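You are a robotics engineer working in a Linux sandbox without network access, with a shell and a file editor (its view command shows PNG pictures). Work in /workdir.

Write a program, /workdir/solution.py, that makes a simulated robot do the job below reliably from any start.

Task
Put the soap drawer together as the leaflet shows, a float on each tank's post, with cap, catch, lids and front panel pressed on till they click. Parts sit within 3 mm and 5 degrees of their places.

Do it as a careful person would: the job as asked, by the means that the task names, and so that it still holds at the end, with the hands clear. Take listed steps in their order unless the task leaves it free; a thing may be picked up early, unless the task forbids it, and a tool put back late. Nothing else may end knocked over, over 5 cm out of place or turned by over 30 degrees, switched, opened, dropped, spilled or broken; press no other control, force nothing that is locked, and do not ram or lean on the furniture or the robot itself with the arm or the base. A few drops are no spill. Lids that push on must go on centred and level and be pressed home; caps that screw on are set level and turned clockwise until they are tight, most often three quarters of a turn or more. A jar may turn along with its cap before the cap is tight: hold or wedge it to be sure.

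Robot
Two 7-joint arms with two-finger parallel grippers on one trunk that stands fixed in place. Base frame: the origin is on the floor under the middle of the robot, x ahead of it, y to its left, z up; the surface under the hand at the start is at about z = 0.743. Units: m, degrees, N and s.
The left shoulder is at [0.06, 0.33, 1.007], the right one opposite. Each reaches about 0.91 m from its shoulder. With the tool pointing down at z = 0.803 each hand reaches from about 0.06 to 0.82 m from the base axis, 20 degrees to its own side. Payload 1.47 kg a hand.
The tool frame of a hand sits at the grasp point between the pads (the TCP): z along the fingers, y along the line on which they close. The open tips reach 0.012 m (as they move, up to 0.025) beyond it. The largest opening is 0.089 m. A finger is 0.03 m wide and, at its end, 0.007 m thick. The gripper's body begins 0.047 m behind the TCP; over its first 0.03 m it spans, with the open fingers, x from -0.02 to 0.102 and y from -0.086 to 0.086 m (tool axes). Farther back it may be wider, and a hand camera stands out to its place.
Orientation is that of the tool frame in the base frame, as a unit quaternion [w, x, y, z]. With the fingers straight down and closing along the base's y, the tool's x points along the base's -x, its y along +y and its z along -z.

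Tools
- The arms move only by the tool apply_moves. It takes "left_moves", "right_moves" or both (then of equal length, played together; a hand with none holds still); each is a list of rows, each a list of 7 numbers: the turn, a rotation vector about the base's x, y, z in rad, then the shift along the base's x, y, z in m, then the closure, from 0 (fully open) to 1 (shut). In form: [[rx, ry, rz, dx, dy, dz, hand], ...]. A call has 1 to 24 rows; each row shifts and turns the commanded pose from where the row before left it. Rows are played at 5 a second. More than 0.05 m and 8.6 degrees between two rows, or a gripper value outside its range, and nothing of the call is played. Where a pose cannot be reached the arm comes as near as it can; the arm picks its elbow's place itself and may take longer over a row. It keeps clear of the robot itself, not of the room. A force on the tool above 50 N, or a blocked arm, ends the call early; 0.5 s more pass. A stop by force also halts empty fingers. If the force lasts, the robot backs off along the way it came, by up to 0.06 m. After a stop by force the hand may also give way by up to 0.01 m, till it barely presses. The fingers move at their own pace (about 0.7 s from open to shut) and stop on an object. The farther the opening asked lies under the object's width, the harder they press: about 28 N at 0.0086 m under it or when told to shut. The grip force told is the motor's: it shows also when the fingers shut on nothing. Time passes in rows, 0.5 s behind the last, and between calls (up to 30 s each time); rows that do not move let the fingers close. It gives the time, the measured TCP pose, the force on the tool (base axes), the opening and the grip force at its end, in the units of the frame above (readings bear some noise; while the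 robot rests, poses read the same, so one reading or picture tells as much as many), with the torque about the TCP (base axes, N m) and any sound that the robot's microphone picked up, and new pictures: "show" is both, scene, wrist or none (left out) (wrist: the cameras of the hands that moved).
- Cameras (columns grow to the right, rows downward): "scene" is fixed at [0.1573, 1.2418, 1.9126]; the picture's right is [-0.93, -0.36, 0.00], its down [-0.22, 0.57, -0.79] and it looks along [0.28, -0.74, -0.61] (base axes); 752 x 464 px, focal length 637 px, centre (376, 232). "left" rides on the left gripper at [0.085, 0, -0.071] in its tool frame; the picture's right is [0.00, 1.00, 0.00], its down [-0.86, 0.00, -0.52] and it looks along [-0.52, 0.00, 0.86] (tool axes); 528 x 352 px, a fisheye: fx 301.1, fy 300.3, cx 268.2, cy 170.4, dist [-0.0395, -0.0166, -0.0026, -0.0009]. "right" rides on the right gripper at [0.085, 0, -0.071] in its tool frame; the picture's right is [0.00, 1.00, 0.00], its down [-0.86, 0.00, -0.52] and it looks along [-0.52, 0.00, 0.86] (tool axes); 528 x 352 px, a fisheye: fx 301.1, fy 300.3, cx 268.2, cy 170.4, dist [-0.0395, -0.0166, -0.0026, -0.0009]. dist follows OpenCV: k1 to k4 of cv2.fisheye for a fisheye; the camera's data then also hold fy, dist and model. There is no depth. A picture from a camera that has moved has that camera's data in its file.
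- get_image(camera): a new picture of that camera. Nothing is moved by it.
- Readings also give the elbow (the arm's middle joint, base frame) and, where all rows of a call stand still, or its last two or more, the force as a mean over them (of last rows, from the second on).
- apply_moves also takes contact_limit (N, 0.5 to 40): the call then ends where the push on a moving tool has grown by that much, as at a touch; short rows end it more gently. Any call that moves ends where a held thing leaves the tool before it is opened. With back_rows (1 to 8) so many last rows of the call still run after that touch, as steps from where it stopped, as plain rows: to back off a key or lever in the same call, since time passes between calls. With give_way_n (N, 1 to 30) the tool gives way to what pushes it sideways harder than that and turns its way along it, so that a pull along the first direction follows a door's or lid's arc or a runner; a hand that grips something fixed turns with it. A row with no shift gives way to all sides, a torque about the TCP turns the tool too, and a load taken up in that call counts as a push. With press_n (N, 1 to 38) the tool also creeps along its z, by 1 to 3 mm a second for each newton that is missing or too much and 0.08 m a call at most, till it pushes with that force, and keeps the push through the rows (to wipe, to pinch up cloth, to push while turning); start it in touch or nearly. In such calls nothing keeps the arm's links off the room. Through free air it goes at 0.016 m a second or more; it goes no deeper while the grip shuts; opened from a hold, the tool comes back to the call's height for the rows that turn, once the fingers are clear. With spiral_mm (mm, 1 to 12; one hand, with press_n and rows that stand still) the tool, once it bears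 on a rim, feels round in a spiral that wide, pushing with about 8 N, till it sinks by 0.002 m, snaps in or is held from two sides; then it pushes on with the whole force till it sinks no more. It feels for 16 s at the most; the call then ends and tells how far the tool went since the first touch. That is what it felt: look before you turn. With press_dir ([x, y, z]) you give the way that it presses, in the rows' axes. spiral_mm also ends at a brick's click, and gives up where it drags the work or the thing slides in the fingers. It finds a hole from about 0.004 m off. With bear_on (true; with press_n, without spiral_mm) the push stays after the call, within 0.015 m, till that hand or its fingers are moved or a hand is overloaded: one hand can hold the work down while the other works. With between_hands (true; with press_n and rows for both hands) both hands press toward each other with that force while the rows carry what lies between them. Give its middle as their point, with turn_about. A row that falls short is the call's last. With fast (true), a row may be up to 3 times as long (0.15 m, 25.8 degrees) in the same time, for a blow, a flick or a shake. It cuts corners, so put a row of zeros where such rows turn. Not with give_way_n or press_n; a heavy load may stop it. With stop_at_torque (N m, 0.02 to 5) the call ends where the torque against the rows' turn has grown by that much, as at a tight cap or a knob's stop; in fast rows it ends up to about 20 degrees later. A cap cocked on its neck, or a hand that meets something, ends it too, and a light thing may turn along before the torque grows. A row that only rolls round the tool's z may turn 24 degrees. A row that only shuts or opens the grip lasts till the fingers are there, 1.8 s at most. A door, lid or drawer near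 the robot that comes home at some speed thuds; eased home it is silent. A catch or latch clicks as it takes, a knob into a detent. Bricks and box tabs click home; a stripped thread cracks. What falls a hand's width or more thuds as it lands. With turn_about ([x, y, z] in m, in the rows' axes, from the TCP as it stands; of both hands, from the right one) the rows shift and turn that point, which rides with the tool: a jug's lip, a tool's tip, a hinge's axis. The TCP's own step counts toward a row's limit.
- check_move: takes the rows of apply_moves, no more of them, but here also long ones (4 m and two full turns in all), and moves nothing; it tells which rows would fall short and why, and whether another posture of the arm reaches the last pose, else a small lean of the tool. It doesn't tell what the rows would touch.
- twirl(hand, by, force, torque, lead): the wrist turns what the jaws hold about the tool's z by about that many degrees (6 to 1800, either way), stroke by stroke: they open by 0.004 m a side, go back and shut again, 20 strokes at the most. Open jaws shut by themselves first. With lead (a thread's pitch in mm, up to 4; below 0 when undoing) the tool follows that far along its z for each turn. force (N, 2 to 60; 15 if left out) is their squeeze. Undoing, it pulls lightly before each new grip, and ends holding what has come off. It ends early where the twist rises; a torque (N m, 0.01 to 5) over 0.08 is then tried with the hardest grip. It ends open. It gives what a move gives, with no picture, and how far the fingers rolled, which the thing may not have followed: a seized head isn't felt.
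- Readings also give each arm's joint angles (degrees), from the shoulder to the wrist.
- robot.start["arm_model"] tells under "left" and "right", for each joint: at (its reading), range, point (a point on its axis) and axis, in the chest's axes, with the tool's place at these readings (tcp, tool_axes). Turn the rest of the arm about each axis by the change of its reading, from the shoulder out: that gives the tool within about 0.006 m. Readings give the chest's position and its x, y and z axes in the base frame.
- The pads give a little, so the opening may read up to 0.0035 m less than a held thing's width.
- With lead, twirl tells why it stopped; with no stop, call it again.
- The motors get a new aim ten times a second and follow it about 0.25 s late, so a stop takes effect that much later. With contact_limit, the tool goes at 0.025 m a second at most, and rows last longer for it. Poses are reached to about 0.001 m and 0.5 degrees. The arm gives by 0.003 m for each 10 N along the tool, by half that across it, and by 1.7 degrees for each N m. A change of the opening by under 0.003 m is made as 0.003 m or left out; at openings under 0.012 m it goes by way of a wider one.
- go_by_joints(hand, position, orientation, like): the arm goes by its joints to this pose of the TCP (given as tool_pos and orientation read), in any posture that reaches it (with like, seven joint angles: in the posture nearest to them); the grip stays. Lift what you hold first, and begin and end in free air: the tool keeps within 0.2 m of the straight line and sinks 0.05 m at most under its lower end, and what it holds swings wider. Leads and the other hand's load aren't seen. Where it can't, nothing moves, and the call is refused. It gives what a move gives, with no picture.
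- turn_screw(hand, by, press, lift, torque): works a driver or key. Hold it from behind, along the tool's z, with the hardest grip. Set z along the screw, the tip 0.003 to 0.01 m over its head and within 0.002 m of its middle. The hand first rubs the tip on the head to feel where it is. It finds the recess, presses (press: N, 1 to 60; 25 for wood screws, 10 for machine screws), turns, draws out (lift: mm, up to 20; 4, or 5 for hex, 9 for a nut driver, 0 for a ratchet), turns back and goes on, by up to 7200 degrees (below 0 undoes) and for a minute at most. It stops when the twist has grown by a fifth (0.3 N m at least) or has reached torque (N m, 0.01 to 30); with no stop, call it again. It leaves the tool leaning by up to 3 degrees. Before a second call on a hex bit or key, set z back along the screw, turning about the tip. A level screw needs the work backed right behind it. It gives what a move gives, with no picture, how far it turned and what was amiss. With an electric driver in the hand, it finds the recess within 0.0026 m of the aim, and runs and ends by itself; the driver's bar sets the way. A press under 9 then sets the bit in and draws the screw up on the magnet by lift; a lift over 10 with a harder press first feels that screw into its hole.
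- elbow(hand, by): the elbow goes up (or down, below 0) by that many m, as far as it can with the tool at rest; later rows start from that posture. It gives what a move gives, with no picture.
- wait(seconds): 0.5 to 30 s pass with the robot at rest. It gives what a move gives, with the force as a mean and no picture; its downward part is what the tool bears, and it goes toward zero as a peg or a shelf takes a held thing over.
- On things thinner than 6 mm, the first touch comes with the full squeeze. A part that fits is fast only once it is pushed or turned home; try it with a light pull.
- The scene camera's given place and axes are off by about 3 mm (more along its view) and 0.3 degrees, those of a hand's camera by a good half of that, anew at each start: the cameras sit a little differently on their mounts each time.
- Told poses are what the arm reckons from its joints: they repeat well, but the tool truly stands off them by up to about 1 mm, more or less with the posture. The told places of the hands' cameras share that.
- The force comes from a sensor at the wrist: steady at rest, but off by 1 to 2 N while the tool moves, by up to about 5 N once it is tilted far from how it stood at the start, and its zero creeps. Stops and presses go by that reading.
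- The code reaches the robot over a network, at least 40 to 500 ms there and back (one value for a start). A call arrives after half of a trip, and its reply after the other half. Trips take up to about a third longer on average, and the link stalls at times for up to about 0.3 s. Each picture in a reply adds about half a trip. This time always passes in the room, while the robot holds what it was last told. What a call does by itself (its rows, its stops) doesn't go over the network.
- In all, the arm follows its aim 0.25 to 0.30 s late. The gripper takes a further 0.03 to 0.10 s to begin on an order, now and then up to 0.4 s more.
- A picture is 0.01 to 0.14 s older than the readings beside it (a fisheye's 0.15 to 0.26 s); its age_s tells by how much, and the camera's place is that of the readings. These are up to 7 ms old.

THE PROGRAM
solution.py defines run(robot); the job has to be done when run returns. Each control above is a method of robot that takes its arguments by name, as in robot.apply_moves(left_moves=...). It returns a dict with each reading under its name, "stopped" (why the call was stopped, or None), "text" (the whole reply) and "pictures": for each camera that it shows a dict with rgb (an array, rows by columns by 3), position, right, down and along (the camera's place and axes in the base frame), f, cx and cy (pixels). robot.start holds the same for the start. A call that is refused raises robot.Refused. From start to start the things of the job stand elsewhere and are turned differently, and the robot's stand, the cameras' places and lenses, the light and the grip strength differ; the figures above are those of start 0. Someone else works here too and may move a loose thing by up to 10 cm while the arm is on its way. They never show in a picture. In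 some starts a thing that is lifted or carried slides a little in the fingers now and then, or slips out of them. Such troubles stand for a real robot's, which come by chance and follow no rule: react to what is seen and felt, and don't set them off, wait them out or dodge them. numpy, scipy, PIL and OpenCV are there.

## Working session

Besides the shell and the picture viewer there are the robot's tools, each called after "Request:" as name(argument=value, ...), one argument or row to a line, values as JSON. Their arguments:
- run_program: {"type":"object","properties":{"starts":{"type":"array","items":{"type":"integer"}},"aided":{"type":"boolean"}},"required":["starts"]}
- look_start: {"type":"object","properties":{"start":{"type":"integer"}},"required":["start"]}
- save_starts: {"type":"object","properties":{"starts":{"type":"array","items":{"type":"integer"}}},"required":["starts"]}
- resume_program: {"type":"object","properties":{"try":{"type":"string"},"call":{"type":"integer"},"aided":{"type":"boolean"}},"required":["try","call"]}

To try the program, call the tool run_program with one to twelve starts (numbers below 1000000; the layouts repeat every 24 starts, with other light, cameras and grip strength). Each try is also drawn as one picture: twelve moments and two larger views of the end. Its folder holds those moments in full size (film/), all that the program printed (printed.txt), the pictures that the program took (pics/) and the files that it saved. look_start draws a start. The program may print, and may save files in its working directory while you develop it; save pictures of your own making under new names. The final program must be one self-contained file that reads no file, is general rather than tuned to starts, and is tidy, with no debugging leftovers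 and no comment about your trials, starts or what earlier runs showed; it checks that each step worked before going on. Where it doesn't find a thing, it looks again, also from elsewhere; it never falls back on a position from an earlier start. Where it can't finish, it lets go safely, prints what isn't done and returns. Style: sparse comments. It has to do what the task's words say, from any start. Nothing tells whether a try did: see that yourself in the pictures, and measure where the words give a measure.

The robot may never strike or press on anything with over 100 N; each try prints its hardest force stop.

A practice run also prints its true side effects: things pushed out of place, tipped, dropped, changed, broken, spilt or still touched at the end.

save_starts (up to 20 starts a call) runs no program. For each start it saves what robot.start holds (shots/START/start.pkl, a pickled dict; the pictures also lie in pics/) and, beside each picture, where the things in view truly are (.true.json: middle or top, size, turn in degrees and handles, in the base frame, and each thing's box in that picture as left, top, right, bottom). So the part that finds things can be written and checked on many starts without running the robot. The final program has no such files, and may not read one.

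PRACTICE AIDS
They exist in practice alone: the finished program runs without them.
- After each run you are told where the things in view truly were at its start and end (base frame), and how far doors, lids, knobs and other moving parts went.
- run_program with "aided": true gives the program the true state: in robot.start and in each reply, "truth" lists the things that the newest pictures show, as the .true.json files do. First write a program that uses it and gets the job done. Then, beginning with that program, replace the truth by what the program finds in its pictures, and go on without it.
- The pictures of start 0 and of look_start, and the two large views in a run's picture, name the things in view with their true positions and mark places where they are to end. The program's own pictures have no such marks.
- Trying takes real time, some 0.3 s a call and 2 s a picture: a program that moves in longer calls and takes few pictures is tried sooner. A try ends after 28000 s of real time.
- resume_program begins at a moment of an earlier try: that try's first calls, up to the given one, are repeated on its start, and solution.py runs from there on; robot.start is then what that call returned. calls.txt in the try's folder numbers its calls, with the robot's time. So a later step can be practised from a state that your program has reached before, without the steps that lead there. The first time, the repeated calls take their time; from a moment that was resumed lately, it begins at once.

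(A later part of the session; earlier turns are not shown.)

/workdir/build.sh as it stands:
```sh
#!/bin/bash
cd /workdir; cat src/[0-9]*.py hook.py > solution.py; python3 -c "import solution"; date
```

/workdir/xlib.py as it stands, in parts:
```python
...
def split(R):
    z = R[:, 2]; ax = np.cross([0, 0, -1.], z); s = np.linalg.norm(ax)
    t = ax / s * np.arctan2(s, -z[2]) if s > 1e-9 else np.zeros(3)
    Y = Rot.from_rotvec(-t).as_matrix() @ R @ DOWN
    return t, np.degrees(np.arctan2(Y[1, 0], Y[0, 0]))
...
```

Request:
run_program(
  starts=[1000,1001,1002,1003,1004,1005,1006,1007,1008,1009,1010,1011],
)

```text
start 1000: the program ran to its end; ended at 618 s after 314 calls; force stops 0; side effects: none; picture: runs/014_start1000/film.png
truly, at the start (base frame, m): soap drawer middle [0.55, 0.175, 0.759], turned 95.0 degrees; blue detergent tank middle [0.466, 0.373, 0.761], turned -85.0 degrees; tank float middle [0.444, 0.466, 0.741], turned -129.0 degrees; pink softener tank middle [0.541, 0.022, 0.761], turned -87.0 degrees; tank float middle [0.521, -0.179, 0.741], turned 84.0 degrees; powder flap middle [0.667, -0.217, 0.766], turned -87.0 degrees; blue tank lid middle [0.662, -0.121, 0.743], turned -90.0 degrees; pink tank lid middle [0.561, 0.462, 0.743], turned -102.0 degrees; siphon cap middle [0.657, -0.018, 0.75], turned 131.0 degrees; release catch middle [0.59, 0.563, 0.742], turned -113.0 degrees; drawer front panel middle [0.702, 0.442, 0.767], turned -89.0 degrees
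truly, at the end (base frame, m): soap drawer middle [0.54, 0.178, 0.759], turned 95.0 degrees; blue detergent tank middle [0.549, 0.114, 0.768], turned 95.0 degrees; pink softener tank middle [0.538, 0.244, 0.768], turned 95.0 degrees; powder flap middle [0.549, 0.18, 0.769], turned 95.0 degrees; blue tank lid middle [0.555, 0.114, 0.802], turned -85.0 degrees; pink tank lid middle [0.544, 0.244, 0.802], turned -85.0 degrees; siphon cap middle [0.464, 0.172, 0.765], turned -12.0 degrees; release catch middle [0.44, 0.24, 0.781], turned 95.0 degrees; drawer front panel middle [0.64, 0.187, 0.775], turned 95.0 degrees; slotted rest middle [0.666, -0.217, 0.74], turned -88.0 degrees; pillar candle middle [0.938, 0.734, 0.791], turned -78.0 degrees
Trying again: the blue tank has shifted.
Trying again: the fingers missed the blue lid.

start 1001: the program ran to its end; ended at 629 s after 309 calls; force stops 0; side effects: none; picture: runs/014_start1001/film.png
truly, at the start (base frame, m): soap drawer middle [0.617, 0.014, 0.774], turned -88.0 degrees; blue detergent tank middle [0.52, 0.222, 0.776], turned -95.0 degrees; tank float middle [0.495, 0.407, 0.756], turned -141.0 degrees; pink softener tank middle [0.495, -0.148, 0.776], turned -85.0 degrees; tank float middle [0.531, -0.326, 0.756], turned 154.0 degrees; powder flap middle [0.748, -0.359, 0.781], turned -102.0 degrees; blue tank lid middle [0.516, -0.248, 0.758], turned -96.0 degrees; pink tank lid middle [0.585, 0.316, 0.758], turned -89.0 degrees; siphon cap middle [0.741, -0.17, 0.773], turned 105.0 degrees; release catch middle [0.662, 0.385, 0.757], turned 131.0 degrees; drawer front panel middle [0.759, 0.312, 0.782], turned -97.0 degrees; slotted rest middle [0.747, -0.358, 0.755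], turned -102.0 degrees
truly, at the end (base frame, m): soap drawer middle [0.613, 0.021, 0.774], turned -90.0 degrees; blue detergent tank middle [0.61, 0.086, 0.783], turned -90.0 degrees; pink softener tank middle [0.61, -0.044, 0.783], turned -90.0 degrees; powder flap middle [0.605, 0.021, 0.784], turned -90.0 degrees; blue tank lid middle [0.604, 0.086, 0.817], turned -90.0 degrees; pink tank lid middle [0.604, -0.044, 0.817], turned -90.0 degrees; siphon cap middle [0.69, 0.021, 0.78], turned 34.0 degrees; release catch middle [0.709, -0.049, 0.796], turned 90.0 degrees; drawer front panel middle [0.513, 0.021, 0.79], turned -90.0 degrees; slotted rest middle [0.747, -0.359, 0.755], turned -102.0 degrees; pillar candle middle [0.943, 0.572, 0.807], turned -77.0 degrees
Trying again: the pink tank is not where it was.

start 1002: the program ran to its end; ended at 783 s after 347 calls; force stops 0; side effects: none; picture: runs/014_start1002/film.png
truly, at the start (base frame, m): soap drawer middle [0.65, 0.043, 0.764], turned -87.0 degrees; blue detergent tank middle [0.504, 0.223, 0.766], turned -97.0 degrees; tank float middle [0.463, 0.362, 0.746], turned 101.0 degrees; pink softener tank middle [0.64, -0.15, 0.766], turned -72.0 degrees; tank float middle [0.627, -0.334, 0.746], turned -48.0 degrees; powder flap middle [0.822, -0.262, 0.771], turned -121.0 degrees; blue tank lid middle [0.648, -0.237, 0.748], turned -87.0 degrees; pink tank lid middle [0.608, 0.317, 0.748], turned -89.0 degrees; siphon cap middle [0.787, -0.15, 0.755], turned -93.0 degrees; release catch middle [0.653, 0.397, 0.747], turned -35.0 degrees; drawer front panel middle [0.736, 0.376, 0.772], turned -84.0 degrees
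truly, at the end (base frame, m): soap drawer middle [0.649, 0.043, 0.764], turned -86.0 degrees; blue detergent tank middle [0.642, 0.108, 0.773], turned -86.0 degrees; pink softener tank middle [0.649, -0.022, 0.773], turned -86.0 degrees; powder flap middle [0.641, 0.042, 0.774], turned -86.0 degrees; blue tank lid middle [0.636, 0.108, 0.807], turned -86.0 degrees; pink tank lid middle [0.644, -0.023, 0.807], turned 94.0 degrees; siphon cap middle [0.726, 0.048, 0.77], turned 82.0 degrees; release catch middle [0.749, -0.021, 0.786], turned -86.0 degrees; drawer front panel middle [0.549, 0.037, 0.78], turned -86.0 degrees; pillar candle middle [0.959, 0.602, 0.796], turned -75.0 degrees
Trying again: the pink lid slipped out of the fingers.

start 1003: the program ran to its end; ended at 576 s after 283 calls; force stops 0; side effects: none; picture: runs/014_start1003/film.png
truly, at the start (base frame, m): soap drawer middle [0.658, 0.107, 0.772], turned -100.0 degrees; blue detergent tank middle [0.556, 0.291, 0.774], turned -64.0 degrees; tank float middle [0.502, 0.506, 0.754], turned 119.0 degrees; pink softener tank middle [0.63, -0.089, 0.774], turned -84.0 degrees; tank float middle [0.613, -0.253, 0.754], turned -57.0 degrees; powder flap middle [0.719, -0.293, 0.779], turned -52.0 degrees; blue tank lid middle [0.729, -0.19, 0.756], turned -87.0 degrees; pink tank lid middle [0.561, 0.398, 0.756], turned -79.0 degrees; siphon cap middle [0.779, -0.082, 0.771], turned 70.0 degrees; release catch middle [0.696, 0.442, 0.755], turned -87.0 degrees; drawer front panel middle [0.751, 0.404, 0.78], turned -92.0 degrees; slotted rest middle [0.718, -0.294, 0.753], turned -52.0 degrees
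truly, at the end (base frame, m): soap drawer middle [0.653, 0.113, 0.772], turned -102.0 degrees; blue detergent tank middle [0.664, 0.178, 0.781], turned -102.0 degrees; pink softener tank middle [0.636, 0.05, 0.781], turned -102.0 degrees; powder flap middle [0.645, 0.115, 0.782], turned 78.0 degrees; blue tank lid middle [0.658, 0.179, 0.815], turned -102.0 degrees; pink tank lid middle [0.63, 0.051, 0.815], turned -102.0 degrees; siphon cap middle [0.728, 0.096, 0.778], turned 28.0 degrees; release catch middle [0.731, 0.024, 0.794], turned -103.0 degrees; drawer front panel middle [0.555, 0.134, 0.788], turned -102.0 degrees; slotted rest middle [0.719, -0.294, 0.753], turned -51.0 degrees; pillar candle middle [0.956, 0.681, 0.805], turned -74.0 degrees

start 1004: the program ran to its end; ended at 670 s after 289 calls; force stops 0; side effects: none; picture: runs/014_start1004/film.png
truly, at the start (base frame, m): soap drawer middle [0.639, 0.002, 0.767], turned 95.0 degrees; blue detergent tank middle [0.639, 0.206, 0.769], turned -77.0 degrees; tank float middle [0.503, 0.257, 0.749], turned 102.0 degrees; pink softener tank middle [0.557, -0.162, 0.769], turned -84.0 degrees; tank float middle [0.631, -0.366, 0.749], turned 10.0 degrees; powder flap middle [0.702, -0.388, 0.774], turned -93.0 degrees; blue tank lid middle [0.591, -0.248, 0.751], turned -94.0 degrees; pink tank lid middle [0.642, 0.307, 0.751], turned -86.0 degrees; siphon cap middle [0.769, -0.198, 0.758], turned -116.0 degrees; release catch middle [0.671, 0.409, 0.75], turned 140.0 degrees; drawer front panel middle [0.79, 0.254, 0.775], turned -80.0 degrees; slotted rest middle [0.7, -0.388, 0.748], turned -93.0 degrees
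truly, at the end (base frame, m): soap drawer middle [0.64, 0.002, 0.767], turned 95.0 degrees; blue detergent tank middle [0.648, -0.063, 0.776], turned 95.0 degrees; pink softener tank middle [0.636, 0.067, 0.776], turned 95.0 degrees; powder flap middle [0.647, 0.002, 0.777], turned 95.0 degrees; blue tank lid middle [0.654, -0.062, 0.81], turned -85.0 degrees; pink tank lid middle [0.642, 0.068, 0.81], turned -85.0 degrees; siphon cap middle [0.563, -0.005, 0.773], turned 138.0 degrees; release catch middle [0.538, 0.063, 0.789], turned 95.0 degrees; drawer front panel middle [0.739, 0.011, 0.783], turned 95.0 degrees; slotted rest middle [0.7, -0.388, 0.748], turned -93.0 degrees; pillar candle middle [0.968, 0.555, 0.799], turned -78.0 degrees

start 1005: the program ran to its end; ended at 800 s after 366 calls; force stops 0; side effects: none; picture: runs/014_start1005/film.png
truly, at the start (base frame, m): soap drawer middle [0.652, 0.207, 0.772], turned -97.0 degrees; blue detergent tank middle [0.507, 0.405, 0.774], turned -88.0 degrees; tank float middle [0.411, 0.554, 0.754], turned 73.0 degrees; pink softener tank middle [0.595, 0.019, 0.774], turned -92.0 degrees; tank float middle [0.499, -0.171, 0.754], turned 48.0 degrees; powder flap middle [0.796, -0.122, 0.779], turned -90.0 degrees; blue tank lid middle [0.662, -0.081, 0.756], turned -91.0 degrees; pink tank lid middle [0.58, 0.5, 0.756], turned -84.0 degrees; siphon cap middle [0.81, 0.049, 0.763], turned -28.0 degrees; release catch middle [0.632, 0.628, 0.755], turned -87.0 degrees; drawer front panel middle [0.72, 0.547, 0.78], turned -103.0 degrees; slotted rest middle [0.794, -0.122, 0.753], turned -90.0 degrees
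truly, at the end (base frame, m): soap drawer middle [0.652, 0.207, 0.772], turned -97.0 degrees; blue detergent tank middle [0.656, 0.272, 0.781], turned -97.0 degrees; pink softener tank middle [0.641, 0.143, 0.781], turned -97.0 degrees; powder flap middle [0.644, 0.207, 0.782], turned -97.0 degrees; blue tank lid middle [0.65, 0.272, 0.815], turned -97.0 degrees; pink tank lid middle [0.635, 0.143, 0.815], turned -97.0 degrees; siphon cap middle [0.728, 0.198, 0.778], turned -166.0 degrees; release catch middle [0.738, 0.126, 0.794], turned 83.0 degrees; drawer front panel middle [0.552, 0.218, 0.788], turned -97.0 degrees; pillar candle middle [0.922, 0.784, 0.804], turned -74.0 degrees
Trying again: the release catch slipped out of the fingers.
Trying again: the float of the pink tank slipped out of the fingers.

start 1006: the program ran to its end; ended at 727 s after 329 calls; force stops 0; side effects: none; picture: runs/014_start1006/film.png
truly, at the start (base frame, m): soap drawer middle [0.604, 0.045, 0.762], turned -66.0 degrees; blue detergent tank middle [0.593, 0.214, 0.764], turned -88.0 degrees; tank float middle [0.442, 0.345, 0.744], turned 53.0 degrees; pink softener tank middle [0.571, -0.142, 0.764], turned -90.0 degrees; tank float middle [0.604, -0.359, 0.744], turned 109.0 degrees; powder flap middle [0.68, -0.382, 0.769], turned -105.0 degrees; blue tank lid middle [0.539, -0.268, 0.746], turned -104.0 degrees; pink tank lid middle [0.598, 0.316, 0.746], turned -107.0 degrees; siphon cap middle [0.686, -0.212, 0.754], turned 167.0 degrees; release catch middle [0.589, 0.411, 0.745], turned -41.0 degrees; drawer front panel middle [0.729, 0.318, 0.77], turned -102.0 degrees; slotted rest middle [0.678, -0.381, 0.743], turned -105.0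 degrees
truly, at the end (base frame, m): soap drawer middle [0.6, 0.037, 0.762], turned -65.0 degrees; blue detergent tank middle [0.57, 0.094, 0.771], turned -65.0 degrees; pink softener tank middle [0.626, -0.023, 0.771], turned -65.0 degrees; powder flap middle [0.593, 0.034, 0.772], turned -65.0 degrees; blue tank lid middle [0.564, 0.091, 0.805], turned -65.0 degrees; pink tank lid middle [0.62, -0.026, 0.805], turned 115.0 degrees; siphon cap middle [0.67, 0.07, 0.768], turned -174.0 degrees; release catch middle [0.716, 0.014, 0.784], turned 115.0 degrees; drawer front panel middle [0.51, -0.005, 0.778], turned -65.0 degrees; slotted rest middle [0.678, -0.381, 0.743], turned -104.0 degrees; pillar candle middle [0.941, 0.575, 0.795], turned -76.0 degrees

start 1007: the program ran to its end; ended at 950 s after 423 calls; force stops 0; side effects: none; picture: runs/014_start1007/film.png
truly, at the start (base frame, m): soap drawer middle [0.579, 0.265, 0.757], turned 76.0 degrees; blue detergent tank middle [0.546, 0.458, 0.759], turned -72.0 degrees; tank float middle [0.571, 0.625, 0.739], turned 88.0 degrees; pink softener tank middle [0.605, 0.068, 0.759], turned -78.0 degrees; tank float middle [0.633, -0.113, 0.739], turned 96.0 degrees; powder flap middle [0.801, -0.083, 0.764], turned -87.0 degrees; blue tank lid middle [0.64, -0.011, 0.741], turned -87.0 degrees; pink tank lid middle [0.519, 0.555, 0.741], turned -88.0 degrees; siphon cap middle [0.762, 0.097, 0.749], turned 13.0 degrees; release catch middle [0.549, 0.671, 0.74], turned -103.0 degrees; drawer front panel middle [0.709, 0.576, 0.741], turned -121.0 degrees
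truly, at the end (base frame, m): soap drawer middle [0.577, 0.263, 0.757], turned 76.0 degrees; blue detergent tank middle [0.546, 0.458, 0.759], turned -72.0 degrees; pink softener tank middle [0.605, 0.068, 0.759], turned -78.0 degrees; tank float middle [0.633, -0.113, 0.739], turned 96.0 degrees; powder flap middle [0.574, 0.26, 0.74], turned -34.0 degrees; blue tank lid middle [0.64, -0.011, 0.741], turned -87.0 degrees; siphon cap middle [0.503, 0.282, 0.764], turned 85.0 degrees; release catch middle [0.502, 0.354, 0.78], turned 76.0 degrees; drawer front panel middle [0.709, 0.576, 0.741], turned -121.0 degrees; pillar candle middle [0.885, 0.852, 0.79], turned -71.0 degrees
Trying again: the right hand did not get through.
Trying again: the powder flap slipped out of the fingers.
Not done: the powder flap is not fitted.
Not done: the blue tank is not fitted.
Not done: the pink tank is not fitted.
Not done: the float of the blue tank is not fitted.
Not done: the float of the pink tank is not fitted.
Not done: the blue lid is not fitted.
Not done: the pink lid is not fitted.
Not done: the front panel is not fitted.

start 1008: the program ran to its end; ended at 603 s after 312 calls; force stops 0; side effects: none; picture: runs/014_start1008/film.png
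truly, at the start (base frame, m): soap drawer middle [0.609, -0.055, 0.774], turned -58.0 degrees; blue detergent tank middle [0.636, 0.146, 0.776], turned 90.0 degrees; tank float middle [0.628, 0.309, 0.756], turned 104.0 degrees; pink softener tank middle [0.56, -0.249, 0.776], turned -104.0 degrees; tank float middle [0.406, -0.329, 0.756], turned 111.0 degrees; powder flap middle [0.763, -0.446, 0.781], turned -66.0 degrees; blue tank lid middle [0.545, -0.338, 0.758], turned -84.0 degrees; pink tank lid middle [0.583, 0.246, 0.758], turned -101.0 degrees; siphon cap middle [0.706, -0.349, 0.765], turned -133.0 degrees; release catch middle [0.73, 0.274, 0.757], turned 102.0 degrees; drawer front panel middle [0.796, 0.209, 0.782], turned -100.0 degrees
truly, at the end (base frame, m): soap drawer middle [0.608, -0.055, 0.774], turned -58.0 degrees; blue detergent tank middle [0.571, -0.001, 0.783], turned -59.0 degrees; pink softener tank middle [0.64, -0.112, 0.783], turned -58.0 degrees; powder flap middle [0.601, -0.059, 0.784], turned 122.0 degrees; blue tank lid middle [0.566, -0.004, 0.817], turned -59.0 degrees; pink tank lid middle [0.635, -0.115, 0.817], turned 121.0 degrees; siphon cap middle [0.673, -0.015, 0.78], turned 55.0 degrees; release catch middle [0.726, -0.064, 0.796], turned 121.0 degrees; drawer front panel middle [0.523, -0.107, 0.79], turned -58.0 degrees; slotted rest middle [0.763, -0.446, 0.755], turned -66.0 degrees; trinket dish middle [0.92, -0.636, 0.759], turned -108.0 degrees

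start 1009: the program ran to its end; ended at 790 s after 357 calls; force stops 0; side effects: none; picture: runs/014_start1009/film.png
truly, at the start (base frame, m): soap drawer middle [0.644, 0.003, 0.763], turned -90.0 degrees; blue detergent tank middle [0.587, 0.177, 0.765], turned -92.0 degrees; tank float middle [0.715, 0.314, 0.745], turned 82.0 degrees; pink softener tank middle [0.55, -0.186, 0.765], turned -93.0 degrees; tank float middle [0.483, -0.388, 0.745], turned -120.0 degrees; powder flap middle [0.647, -0.418, 0.77], turned -107.0 degrees; blue tank lid middle [0.509, -0.286, 0.747], turned -99.0 degrees; pink tank lid middle [0.582, 0.261, 0.747], turned -97.0 degrees; siphon cap middle [0.744, -0.206, 0.754], turned -35.0 degrees; release catch middle [0.65, 0.326, 0.746], turned -95.0 degrees; drawer front panel middle [0.771, 0.262, 0.771], turned -94.0 degrees; slotted rest middle [0.645, -0.417, 0.744], turned -107.0 degrees
truly, at the end (base frame, m): soap drawer middle [0.641, 0.004, 0.763], turned -90.0 degrees; blue detergent tank middle [0.638, 0.069, 0.772], turned -90.0 degrees; pink softener tank middle [0.637, -0.061, 0.772], turned -90.0 degrees; powder flap middle [0.632, 0.004, 0.773], turned 89.0 degrees; blue tank lid middle [0.632, 0.069, 0.806], turned 90.0 degrees; pink tank lid middle [0.631, -0.061, 0.806], turned -90.0 degrees; siphon cap middle [0.718, 0.003, 0.769], turned 100.0 degrees; release catch middle [0.736, -0.067, 0.785], turned 90.0 degrees; drawer front panel middle [0.541, 0.005, 0.779], turned -90.0 degrees; slotted rest middle [0.646, -0.418, 0.744], turned -106.0 degrees; trinket dish middle [0.953, -0.56, 0.748], turned -106.0 degrees
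Trying again: the release catch slipped out of the fingers.
Trying again: the fingers missed the float of the blue tank.

start 1010: the program ran to its end; ended at 717 s after 319 calls; force stops 0; side effects: none; picture: runs/014_start1010/film.png
truly, at the start (base frame, m): soap drawer middle [0.683, -0.009, 0.759], turned 174.0 degrees; blue detergent tank middle [0.609, 0.18, 0.761], turned -93.0 degrees; tank float middle [0.665, 0.362, 0.741], turned 81.0 degrees; pink softener tank middle [0.677, -0.208, 0.761], turned -92.0 degrees; tank float middle [0.534, -0.251, 0.741], turned 63.0 degrees; powder flap middle [0.678, -0.376, 0.766], turned -81.0 degrees; blue tank lid middle [0.657, -0.277, 0.743], turned -88.0 degrees; pink tank lid middle [0.691, 0.296, 0.743], turned -97.0 degrees; siphon cap middle [0.781, -0.28, 0.758], turned 100.0 degrees; release catch middle [0.72, 0.412, 0.742], turned -93.0 degrees; drawer front panel middle [0.818, 0.317, 0.767], turned -93.0 degrees; slotted rest middle [0.676, -0.376, 0.74], turned -81.0 degrees
truly, at the end (base frame, m): soap drawer middle [0.687, 0.002, 0.759], turned 172.0 degrees; blue detergent tank middle [0.751, -0.004, 0.768], turned 172.0 degrees; pink softener tank middle [0.623, 0.013, 0.768], turned 172.0 degrees; powder flap middle [0.688, 0.009, 0.769], turned 172.0 degrees; blue tank lid middle [0.752, 0.002, 0.802], turned -8.0 degrees; pink tank lid middle [0.624, 0.019, 0.802], turned 172.0 degrees; siphon cap middle [0.676, -0.075, 0.765], turned -171.0 degrees; release catch middle [0.605, -0.084, 0.781], turned 172.0 degrees; drawer front panel middle [0.7, 0.101, 0.775], turned 173.0 degrees; slotted rest middle [0.677, -0.376, 0.74], turned -80.0 degrees
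Trying again: the fingers missed the siphon cap.
Trying again: the blue tank is not where it was.

start 1011: the program ran to its end; ended at 677 s after 331 calls; force stops 0; side effects: none; picture: runs/014_start1011/film.png
truly, at the start (base frame, m): soap drawer middle [0.638, 0.035, 0.775], turned -95.0 degrees; blue detergent tank middle [0.591, 0.24, 0.777], turned 89.0 degrees; tank float middle [0.556, 0.39, 0.757], turned 63.0 degrees; pink softener tank middle [0.575, -0.162, 0.777], turned -99.0 degrees; tank float middle [0.518, -0.313, 0.757], turned 74.0 degrees; powder flap middle [0.604, -0.353, 0.782], turned -83.0 degrees; blue tank lid middle [0.669, -0.265, 0.759], turned -96.0 degrees; pink tank lid middle [0.564, 0.321, 0.759], turned -98.0 degrees; siphon cap middle [0.714, -0.165, 0.774], turned 91.0 degrees; release catch middle [0.721, 0.404, 0.758], turned -84.0 degrees; drawer front panel middle [0.771, 0.295, 0.783], turned -101.0 degrees
truly, at the end (base frame, m): soap drawer middle [0.638, 0.036, 0.775], turned -95.0 degrees; blue detergent tank middle [0.641, 0.101, 0.784], turned -95.0 degrees; pink softener tank middle [0.629, -0.029, 0.784], turned -95.0 degrees; powder flap middle [0.63, 0.036, 0.785], turned 85.0 degrees; blue tank lid middle [0.635, 0.101, 0.818], turned -96.0 degrees; pink tank lid middle [0.623, -0.028, 0.818], turned 85.0 degrees; siphon cap middle [0.715, 0.029, 0.781], turned -171.0 degrees; release catch middle [0.727, -0.042, 0.797], turned -95.0 degrees; drawer front panel middle [0.538, 0.045, 0.791], turned -95.0 degrees; slotted rest middle [0.602, -0.353, 0.756], turned -83.0 degrees; trinket dish middle [0.931, -0.533, 0.76], turned -107.0 degrees
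Trying again: the fingers missed the blue tank.
Trying again: the front panel slipped out of the fingers.
```

```bash
cd /workdir && cp solution.py old/final_014.py; ls runs/014_start1007 | head; ls runs/014_start1007/pics | grep png | tr '\n' ' ' | sed 's/.png//g; s/_left/l/g; s/_right/r/g'; head -c 600 runs/014_start1007/calls.txt; echo; grep -n -i 'stop' runs/014_start1007/calls.txt | cut -c1-200 | head -12
```

```text
calls.txt
film
film.png
pics
printed.txt
solution.py
000l 000r 000_scene 002l 005r 007l 013r 016r 019r 022r 029l 032l 034l 040l 053l 068l 071l 075l 078l 091l 105l 109r 119r 123l 136l 140r 154r 155r 158l 220r 224l 236l 239r 252r 253r 256l 263l 266r 268l 273r 276l 280r 284l 286l 296l 300r 305l 307l 316l 321r 325l 327l 337l 341r 346l 348l 357l 362r 365l 367l 377l 381r 385l 387l 397l 402r 406l 409l 418l 422r 425l 428l 437l 441r 445l 448l 457l 461r 464l 466l 1 3.3 s go_by_joints
2 4.2 s apply_moves
3 7.7 s go_by_joints
4 8.7 s apply_moves
5 11.0 s go_by_joints
6 11.9 s apply_moves
7 16.3 s apply_moves
8 18.6 s go_by_joints
9 21.4 s go_by_joints
10 23.0 s apply_moves
11 40.0 s apply_moves
12 40.8 s apply_moves
13 46.0 s apply_moves
14 46.9 s apply_moves
15 52.4 s apply_moves
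16 53.3 s apply_moves
17 58.9 s apply_moves
18 60.0 s apply_moves
19 61.6 s go_by_joints
20 66.1 s apply_moves
21 67.0 s apply_moves
22 71.2 s apply_moves
23 72.1 s apply_moves
24 76.2 s apply_moves
25 77.1 s apply_moves
26 89.8 s apply_moves
27 90.8 s apply_moves
28 91.8 s app
```

```bash
cd /workdir && cat > pp.py <<'E'
import sys,glob,cv2,numpy as np
ims=[]
for n in sys.argv[3:]:
    f=glob.glob(f'runs/{sys.argv[1]}/pics/{int(n):03d}_*.png')[0]; im=cv2.imread(f); cv2.putText(im,f.split('/')[-1][:-4],(5,20),0,0.7,(0,255,255),2); ims.append(cv2.resize(im,None,fx=.7,fy=.7,interpolation=cv2.INTER_AREA))
c=int(sys.argv[2])
while len(ims)%c: ims.append(0*ims[0])
cv2.imwrite('v/a.png',np.vstack([np.hstack(ims[i:i+c]) for i in range(0,len(ims),c)]))
E
python3 pp.py 014_start1007 4 140 154 155 158 220 224 236 252 253 256 273 461
```

```text
(no output)
```

View /workdir/v/a.png

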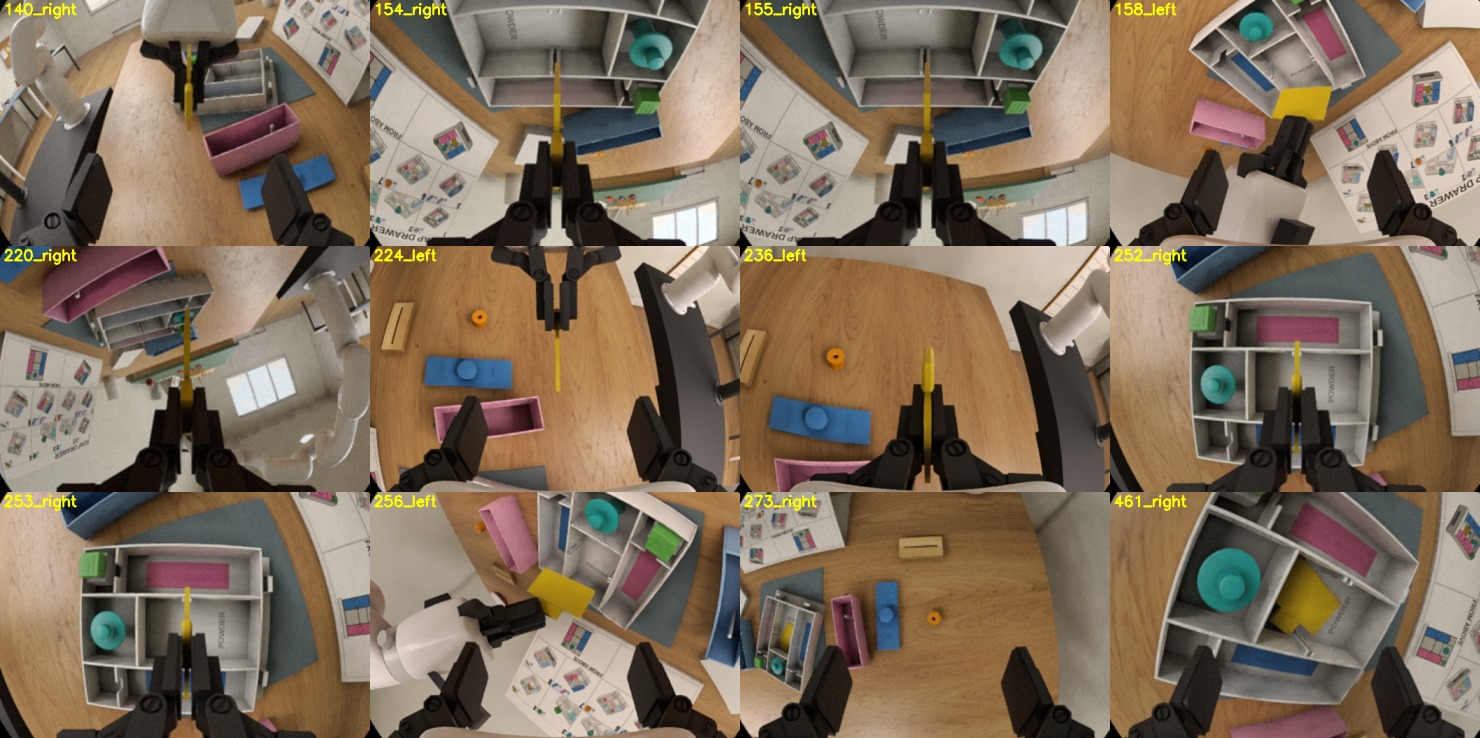

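```bash
cd /workdir && ./build.sh
```

```text
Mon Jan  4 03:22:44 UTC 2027
```

Request:
run_program(
  starts=[1007,71,95,52,53,54,55,57,58,59],
  aided=true,
)

```text
start 1007: the program ran to its end; ended at 832 s after 397 calls; force stops 0; side effects: none; picture: runs/015_start1007/film.png
truly, at the start (base frame, m): soap drawer middle [0.579, 0.265, 0.757], turned 76.0 degrees; blue detergent tank middle [0.546, 0.458, 0.759], turned -72.0 degrees; tank float middle [0.571, 0.625, 0.739], turned 88.0 degrees; pink softener tank middle [0.605, 0.068, 0.759], turned -78.0 degrees; tank float middle [0.633, -0.113, 0.739], turned 96.0 degrees; powder flap middle [0.801, -0.083, 0.764], turned -87.0 degrees; blue tank lid middle [0.64, -0.011, 0.741], turned -87.0 degrees; pink tank lid middle [0.519, 0.555, 0.741], turned -88.0 degrees; siphon cap middle [0.762, 0.097, 0.749], turned 13.0 degrees; release catch middle [0.549, 0.671, 0.74], turned -103.0 degrees; drawer front panel middle [0.709, 0.576, 0.741], turned -121.0 degrees
truly, at the end (base frame, m): soap drawer middle [0.578, 0.266, 0.757], turned 76.0 degrees; blue detergent tank middle [0.565, 0.202, 0.766], turned 76.0 degrees; pink softener tank middle [0.596, 0.329, 0.766], turned 76.0 degrees; powder flap middle [0.586, 0.265, 0.767], turned 76.0 degrees; blue tank lid middle [0.571, 0.201, 0.801], turned -104.0 degrees; pink tank lid middle [0.602, 0.327, 0.801], turned -104.0 degrees; siphon cap middle [0.503, 0.285, 0.764], turned 90.0 degrees; release catch middle [0.502, 0.357, 0.78], turned 76.0 degrees; drawer front panel middle [0.675, 0.243, 0.774], turned 76.0 degrees
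Trying again: the powder flap slipped out of the fingers.
Trying again: the front panel has shifted.

start 71: the program ran to its end; ended at 732 s after 347 calls; force stops 0; side effects: none; picture: runs/015_start71/film.png
truly, at the start (base frame, m): soap drawer middle [0.579, 0.265, 0.768], turned 76.0 degrees; blue detergent tank middle [0.546, 0.458, 0.77], turned -72.0 degrees; tank float middle [0.571, 0.625, 0.75], turned 88.0 degrees; pink softener tank middle [0.605, 0.068, 0.77], turned -78.0 degrees; tank float middle [0.633, -0.113, 0.75], turned 96.0 degrees; powder flap middle [0.801, -0.083, 0.775], turned -87.0 degrees; blue tank lid middle [0.64, -0.011, 0.752], turned -87.0 degrees; pink tank lid middle [0.519, 0.555, 0.752], turned -88.0 degrees; siphon cap middle [0.762, 0.097, 0.76], turned 13.0 degrees; release catch middle [0.549, 0.671, 0.751], turned -103.0 degrees; drawer front panel middle [0.709, 0.576, 0.752], turned -121.0 degrees
truly, at the end (base frame, m): soap drawer middle [0.579, 0.265, 0.768], turned 77.0 degrees; blue detergent tank middle [0.567, 0.201, 0.777], turned 77.0 degrees; pink softener tank middle [0.596, 0.328, 0.777], turned 77.0 degrees; powder flap middle [0.586, 0.264, 0.778], turned 77.0 degrees; blue tank lid middle [0.573, 0.2, 0.812], turned -103.0 degrees; pink tank lid middle [0.602, 0.327, 0.812], turned -103.0 degrees; siphon cap middle [0.504, 0.283, 0.775], turned -65.0 degrees; release catch middle [0.502, 0.355, 0.791], turned 76.0 degrees; drawer front panel middle [0.676, 0.242, 0.785], turned 77.0 degrees; pillar candle middle [0.885, 0.852, 0.801], turned -71.0 degrees
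Trying again: the pink tank is not where it was.

start 95: the program ran to its end; ended at 798 s after 380 calls; force stops 0; side effects: none; picture: runs/015_start95/film.png
truly, at the start (base frame, m): soap drawer middle [0.579, 0.265, 0.763], turned 76.0 degrees; blue detergent tank middle [0.546, 0.458, 0.765], turned -72.0 degrees; tank float middle [0.571, 0.625, 0.745], turned 88.0 degrees; pink softener tank middle [0.605, 0.068, 0.765], turned -78.0 degrees; tank float middle [0.633, -0.113, 0.745], turned 96.0 degrees; powder flap middle [0.801, -0.083, 0.77], turned -87.0 degrees; blue tank lid middle [0.64, -0.011, 0.747], turned -87.0 degrees; pink tank lid middle [0.519, 0.555, 0.747], turned -88.0 degrees; siphon cap middle [0.762, 0.097, 0.755], turned 13.0 degrees; release catch middle [0.549, 0.671, 0.746], turned -103.0 degrees; drawer front panel middle [0.709, 0.576, 0.747], turned -121.0 degrees
truly, at the end (base frame, m): soap drawer middle [0.575, 0.271, 0.763], turned 76.0 degrees; blue detergent tank middle [0.562, 0.207, 0.772], turned 77.0 degrees; pink softener tank middle [0.592, 0.333, 0.772], turned 77.0 degrees; powder flap middle [0.583, 0.269, 0.773], turned 76.0 degrees; blue tank lid middle [0.568, 0.206, 0.806], turned -103.0 degrees; pink tank lid middle [0.598, 0.332, 0.806], turned -104.0 degrees; siphon cap middle [0.5, 0.289, 0.769], turned -93.0 degrees; release catch middle [0.498, 0.362, 0.785], turned 76.0 degrees; drawer front panel middle [0.672, 0.248, 0.779], turned 77.0 degrees; pillar candle middle [0.885, 0.852, 0.796], turned -71.0 degrees
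Trying again: the pink tank is not where it was.
Trying again: the front panel slipped out of the fingers.

start 52: the program ran to its end; ended at 551 s after 274 calls; force stops 0; side effects: none; picture: runs/015_start52/film.png
truly, at the start (base frame, m): soap drawer middle [0.609, -0.078, 0.763], turned -92.0 degrees; blue detergent tank middle [0.562, 0.116, 0.765], turned -73.0 degrees; tank float middle [0.622, 0.316, 0.745], turned 82.0 degrees; pink softener tank middle [0.611, -0.261, 0.765], turned -94.0 degrees; tank float middle [0.497, -0.439, 0.745], turned 118.0 degrees; powder flap middle [0.776, -0.427, 0.77], turned -68.0 degrees; blue tank lid middle [0.624, -0.366, 0.747], turned -94.0 degrees; pink tank lid middle [0.598, 0.208, 0.747], turned -85.0 degrees; siphon cap middle [0.739, -0.266, 0.762], turned 88.0 degrees; release catch middle [0.521, 0.341, 0.746], turned 29.0 degrees; drawer front panel middle [0.723, 0.233, 0.771], turned -80.0 degrees; slotted rest middle [0.775, -0.428, 0.744], turned -68.0 degrees
truly, at the end (base frame, m): soap drawer middle [0.61, -0.077, 0.763], turned -90.0 degrees; blue detergent tank middle [0.607, -0.013, 0.772], turned -90.0 degrees; pink softener tank middle [0.607, -0.142, 0.772], turned -90.0 degrees; powder flap middle [0.601, -0.077, 0.773], turned 90.0 degrees; blue tank lid middle [0.601, -0.013, 0.806], turned -90.0 degrees; pink tank lid middle [0.601, -0.142, 0.806], turned -90.0 degrees; siphon cap middle [0.687, -0.077, 0.769], turned 105.0 degrees; release catch middle [0.706, -0.147, 0.785], turned -91.0 degrees; drawer front panel middle [0.51, -0.078, 0.779], turned -90.0 degrees; slotted rest middle [0.775, -0.427, 0.744], turned -66.0 degrees; pillar candle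 middle [0.935, 0.478, 0.796], turned -76.0 degrees; trinket dish middle [0.964, -0.601, 0.748], turned -100.0 degrees

start 53: the program ran to its end; ended at 600 s after 303 calls; force stops 0; side effects: none; picture: runs/015_start53/film.png
truly, at the start (base frame, m): soap drawer middle [0.639, 0.141, 0.764], turned -94.0 degrees; blue detergent tank middle [0.557, 0.325, 0.766], turned -107.0 degrees; tank float middle [0.563, 0.552, 0.746], turned 125.0 degrees; pink softener tank middle [0.581, -0.048, 0.766], turned -94.0 degrees; tank float middle [0.474, -0.248, 0.746], turned 103.0 degrees; powder flap middle [0.667, -0.256, 0.771], turned -103.0 degrees; blue tank lid middle [0.532, -0.123, 0.748], turned -90.0 degrees; pink tank lid middle [0.617, 0.419, 0.748], turned -88.0 degrees; siphon cap middle [0.672, -0.133, 0.755], turned 80.0 degrees; release catch middle [0.665, 0.476, 0.747], turned -97.0 degrees; drawer front panel middle [0.774, 0.416, 0.772], turned -95.0 degrees; slotted rest middle [0.665, -0.256, 0.745], turned -103.0 degrees
truly, at the end (base frame, m): soap drawer middle [0.64, 0.152, 0.764], turned -94.0 degrees; blue detergent tank middle [0.641, 0.217, 0.773], turned -94.0 degrees; pink softener tank middle [0.631, 0.088, 0.773], turned -94.0 degrees; powder flap middle [0.631, 0.152, 0.774], turned 86.0 degrees; blue tank lid middle [0.635, 0.218, 0.807], turned 86.0 degrees; pink tank lid middle [0.625, 0.088, 0.807], turned -94.0 degrees; siphon cap middle [0.716, 0.146, 0.77], turned -110.0 degrees; release catch middle [0.73, 0.075, 0.786], turned -94.0 degrees; drawer front panel middle [0.54, 0.159, 0.78], turned -94.0 degrees; slotted rest middle [0.667, -0.256, 0.745], turned -102.0 degrees; pillar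 candle middle [0.992, 0.665, 0.797], turned -79.0 degrees
Trying again: the fingers missed the pink lid.

start 54: the program ran to its end; ended at 697 s after 317 calls; force stops 0; side effects: none; picture: runs/015_start54/film.png
truly, at the start (base frame, m): soap drawer middle [0.598, -0.027, 0.776], turned -95.0 degrees; blue detergent tank middle [0.58, 0.165, 0.778], turned -87.0 degrees; tank float middle [0.658, 0.316, 0.758], turned 179.0 degrees; pink softener tank middle [0.505, -0.188, 0.778], turned -109.0 degrees; tank float middle [0.506, -0.381, 0.758], turned 65.0 degrees; powder flap middle [0.712, -0.363, 0.783], turned -128.0 degrees; blue tank lid middle [0.551, -0.317, 0.76], turned -89.0 degrees; pink tank lid middle [0.576, 0.245, 0.76], turned -93.0 degrees; siphon cap middle [0.734, -0.26, 0.767], turned -176.0 degrees; release catch middle [0.678, 0.372, 0.759], turned -105.0 degrees; drawer front panel middle [0.733, 0.268, 0.784], turned -89.0 degrees
truly, at the end (base frame, m): soap drawer middle [0.591, -0.033, 0.776], turned -96.0 degrees; blue detergent tank middle [0.595, 0.032, 0.785], turned -96.0 degrees; pink softener tank middle [0.581, -0.098, 0.785], turned -96.0 degrees; powder flap middle [0.584, -0.032, 0.786], turned -96.0 degrees; blue tank lid middle [0.589, 0.033, 0.819], turned 84.0 degrees; pink tank lid middle [0.575, -0.097, 0.819], turned -96.0 degrees; siphon cap middle [0.668, -0.04, 0.782], turned -26.0 degrees; release catch middle [0.679, -0.112, 0.798], turned -96.0 degrees; drawer front panel middle [0.492, -0.023, 0.792], turned -96.0 degrees; slotted rest middle [0.711, -0.362, 0.757], turned -128.0 degrees; trinket dish middle [0.922, -0.572, 0.761], turned -104.0 degrees; pillar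 candle middle [0.967, 0.507, 0.809], turned -80.0 degrees
Trying again: the fingers missed the float of the pink tank.

start 55: the program ran to its end; ended at 694 s after 328 calls; force stops 0; side effects: none; picture: runs/015_start55/film.png
truly, at the start (base frame, m): soap drawer middle [0.658, -0.009, 0.775], turned 86.0 degrees; blue detergent tank middle [0.651, 0.189, 0.777], turned -84.0 degrees; tank float middle [0.526, 0.37, 0.757], turned -44.0 degrees; pink softener tank middle [0.631, -0.196, 0.777], turned -83.0 degrees; tank float middle [0.634, -0.262, 0.757], turned 103.0 degrees; powder flap middle [0.764, -0.394, 0.782], turned -51.0 degrees; blue tank lid middle [0.749, -0.276, 0.759], turned -82.0 degrees; pink tank lid middle [0.579, 0.269, 0.759], turned -97.0 degrees; siphon cap middle [0.813, -0.198, 0.774], turned 82.0 degrees; release catch middle [0.713, 0.395, 0.758], turned 26.0 degrees; drawer front panel middle [0.775, 0.353, 0.783], turned -87.0 degrees; slotted rest middle [0.763, -0.395, 0.756], turned -51.0 degrees
truly, at the end (base frame, m): soap drawer middle [0.657, -0.011, 0.775], turned 86.0 degrees; blue detergent tank middle [0.655, -0.076, 0.784], turned 86.0 degrees; pink softener tank middle [0.665, 0.054, 0.784], turned 86.0 degrees; powder flap middle [0.666, -0.011, 0.785], turned 86.0 degrees; blue tank lid middle [0.661, -0.076, 0.818], turned -94.0 degrees; pink tank lid middle [0.671, 0.053, 0.818], turned -94.0 degrees; siphon cap middle [0.581, -0.005, 0.781], turned -171.0 degrees; release catch middle [0.567, 0.066, 0.797], turned -94.0 degrees; drawer front panel middle [0.757, -0.018, 0.791], turned 86.0 degrees; slotted rest middle [0.763, -0.395, 0.756], turned -51.0 degrees; pillar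 candle middle [0.962, 0.595, 0.808], turned -72.0 degrees
Trying again: the fingers missed the pink lid.
Trying again: the front panel slipped out of the fingers.

start 57: the program ran to its end; ended at 635 s after 304 calls; force stops 0; side effects: none; picture: runs/015_start57/film.png
truly, at the start (base frame, m): soap drawer middle [0.695, -0.027, 0.761], turned 168.0 degrees; blue detergent tank middle [0.662, 0.184, 0.763], turned -100.0 degrees; tank float middle [0.727, 0.385, 0.743], turned 96.0 degrees; pink softener tank middle [0.619, -0.204, 0.763], turned -93.0 degrees; tank float middle [0.493, -0.382, 0.743], turned -16.0 degrees; powder flap middle [0.777, -0.417, 0.768], turned -86.0 degrees; blue tank lid middle [0.619, -0.293, 0.745], turned -81.0 degrees; pink tank lid middle [0.704, 0.27, 0.745], turned -110.0 degrees; siphon cap middle [0.749, -0.288, 0.76], turned 81.0 degrees; release catch middle [0.589, 0.303, 0.744], turned 121.0 degrees; drawer front panel middle [0.866, 0.23, 0.769], turned -86.0 degrees; slotted rest middle [0.775, -0.417, 0.742], turned -86.0 degrees
truly, at the end (base frame, m): soap drawer middle [0.694, -0.027, 0.761], turned 168.0 degrees; blue detergent tank middle [0.759, -0.038, 0.77], turned 168.0 degrees; pink softener tank middle [0.632, -0.011, 0.77], turned 168.0 degrees; powder flap middle [0.696, -0.018, 0.771], turned -12.0 degrees; blue tank lid middle [0.76, -0.032, 0.804], turned -12.0 degrees; pink tank lid middle [0.633, -0.005, 0.804], turned -12.0 degrees; siphon cap middle [0.678, -0.102, 0.767], turned 156.0 degrees; release catch middle [0.606, -0.105, 0.783], turned 168.0 degrees; drawer front panel middle [0.715, 0.071, 0.777], turned 168.0 degrees; slotted rest middle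 [0.775, -0.417, 0.742], turned -86.0 degrees
Trying again: the fingers missed the pink tank.

start 58: the program ran to its end; ended at 629 s after 313 calls; force stops 0; side effects: none; picture: runs/015_start58/film.png
truly, at the start (base frame, m): soap drawer middle [0.591, 0.143, 0.77], turned 1.0 degrees; blue detergent tank middle [0.555, 0.311, 0.772], turned -84.0 degrees; tank float middle [0.536, 0.509, 0.752], turned 115.0 degrees; pink softener tank middle [0.511, -0.067, 0.772], turned -117.0 degrees; tank float middle [0.587, -0.273, 0.752], turned 59.0 degrees; powder flap middle [0.723, -0.212, 0.777], turned -82.0 degrees; blue tank lid middle [0.531, -0.194, 0.754], turned -89.0 degrees; pink tank lid middle [0.512, 0.41, 0.754], turned -84.0 degrees; siphon cap middle [0.706, -0.108, 0.769], turned 86.0 degrees; release catch middle [0.65, 0.413, 0.753], turned -112.0 degrees; drawer front panel middle [0.723, 0.374, 0.778], turned -93.0 degrees; slotted rest middle [0.721, -0.213, 0.751], turned -82.0 degrees
truly, at the end (base frame, m): soap drawer middle [0.591, 0.154, 0.77], turned 0.0 degrees; blue detergent tank middle [0.526, 0.151, 0.779], turned 0.0 degrees; pink softener tank middle [0.656, 0.151, 0.779], turned 0.0 degrees; powder flap middle [0.591, 0.146, 0.78], turned 180.0 degrees; blue tank lid middle [0.526, 0.145, 0.813], turned 0.0 degrees; pink tank lid middle [0.656, 0.145, 0.813], turned 180.0 degrees; siphon cap middle [0.591, 0.231, 0.776], turned 22.0 degrees; release catch middle [0.661, 0.249, 0.792], turned 0.0 degrees; drawer front panel middle [0.59, 0.054, 0.786], turned 0.0 degrees; pillar candle middle [0.947, 0.646, 0.802], turned -78.0 degrees; trinket dish middle [0.939, -0.434, 0.755], turned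 -102.0 degrees; slotted rest middle [0.723, -0.212, 0.751], turned -82.0 degrees
Trying again: the fingers missed the blue tank.

start 59: the program ran to its end; ended at 822 s after 380 calls; force stops 0; side effects: none; picture: runs/015_start59/film.png
truly, at the start (base frame, m): soap drawer middle [0.665, -0.024, 0.773], turned -96.0 degrees; blue detergent tank middle [0.604, 0.166, 0.775], turned -74.0 degrees; tank float middle [0.588, 0.408, 0.755], turned -77.0 degrees; pink softener tank middle [0.576, -0.198, 0.775], turned -101.0 degrees; tank float middle [0.466, -0.349, 0.755], turned 2.0 degrees; powder flap middle [0.758, -0.394, 0.78], turned -83.0 degrees; blue tank lid middle [0.591, -0.283, 0.757], turned -103.0 degrees; pink tank lid middle [0.685, 0.263, 0.757], turned 93.0 degrees; siphon cap middle [0.74, -0.208, 0.772], turned 89.0 degrees; release catch middle [0.733, 0.356, 0.756], turned -112.0 degrees; drawer front panel middle [0.832, 0.259, 0.781], turned -85.0 degrees
truly, at the end (base frame, m): soap drawer middle [0.668, -0.025, 0.773], turned -94.0 degrees; blue detergent tank middle [0.669, 0.041, 0.782], turned -94.0 degrees; pink softener tank middle [0.66, -0.09, 0.782], turned -94.0 degrees; powder flap middle [0.66, -0.024, 0.783], turned 86.0 degrees; blue tank lid middle [0.663, 0.041, 0.816], turned -94.0 degrees; pink tank lid middle [0.654, -0.089, 0.816], turned 86.0 degrees; siphon cap middle [0.745, -0.03, 0.779], turned 41.0 degrees; release catch middle [0.758, -0.101, 0.795], turned -95.0 degrees; drawer front panel middle [0.568, -0.018, 0.789], turned -94.0 degrees; slotted rest middle [0.758, -0.394, 0.754], turned -82.0 degrees; trinket dish middle [0.949, -0.597, 0.758], turned -108.0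 degrees
Trying again: the blue tank slipped out of the fingers.
Trying again: the pink tank slipped out of the fingers.
Trying again: the float of the blue tank slipped out of the fingers.
```

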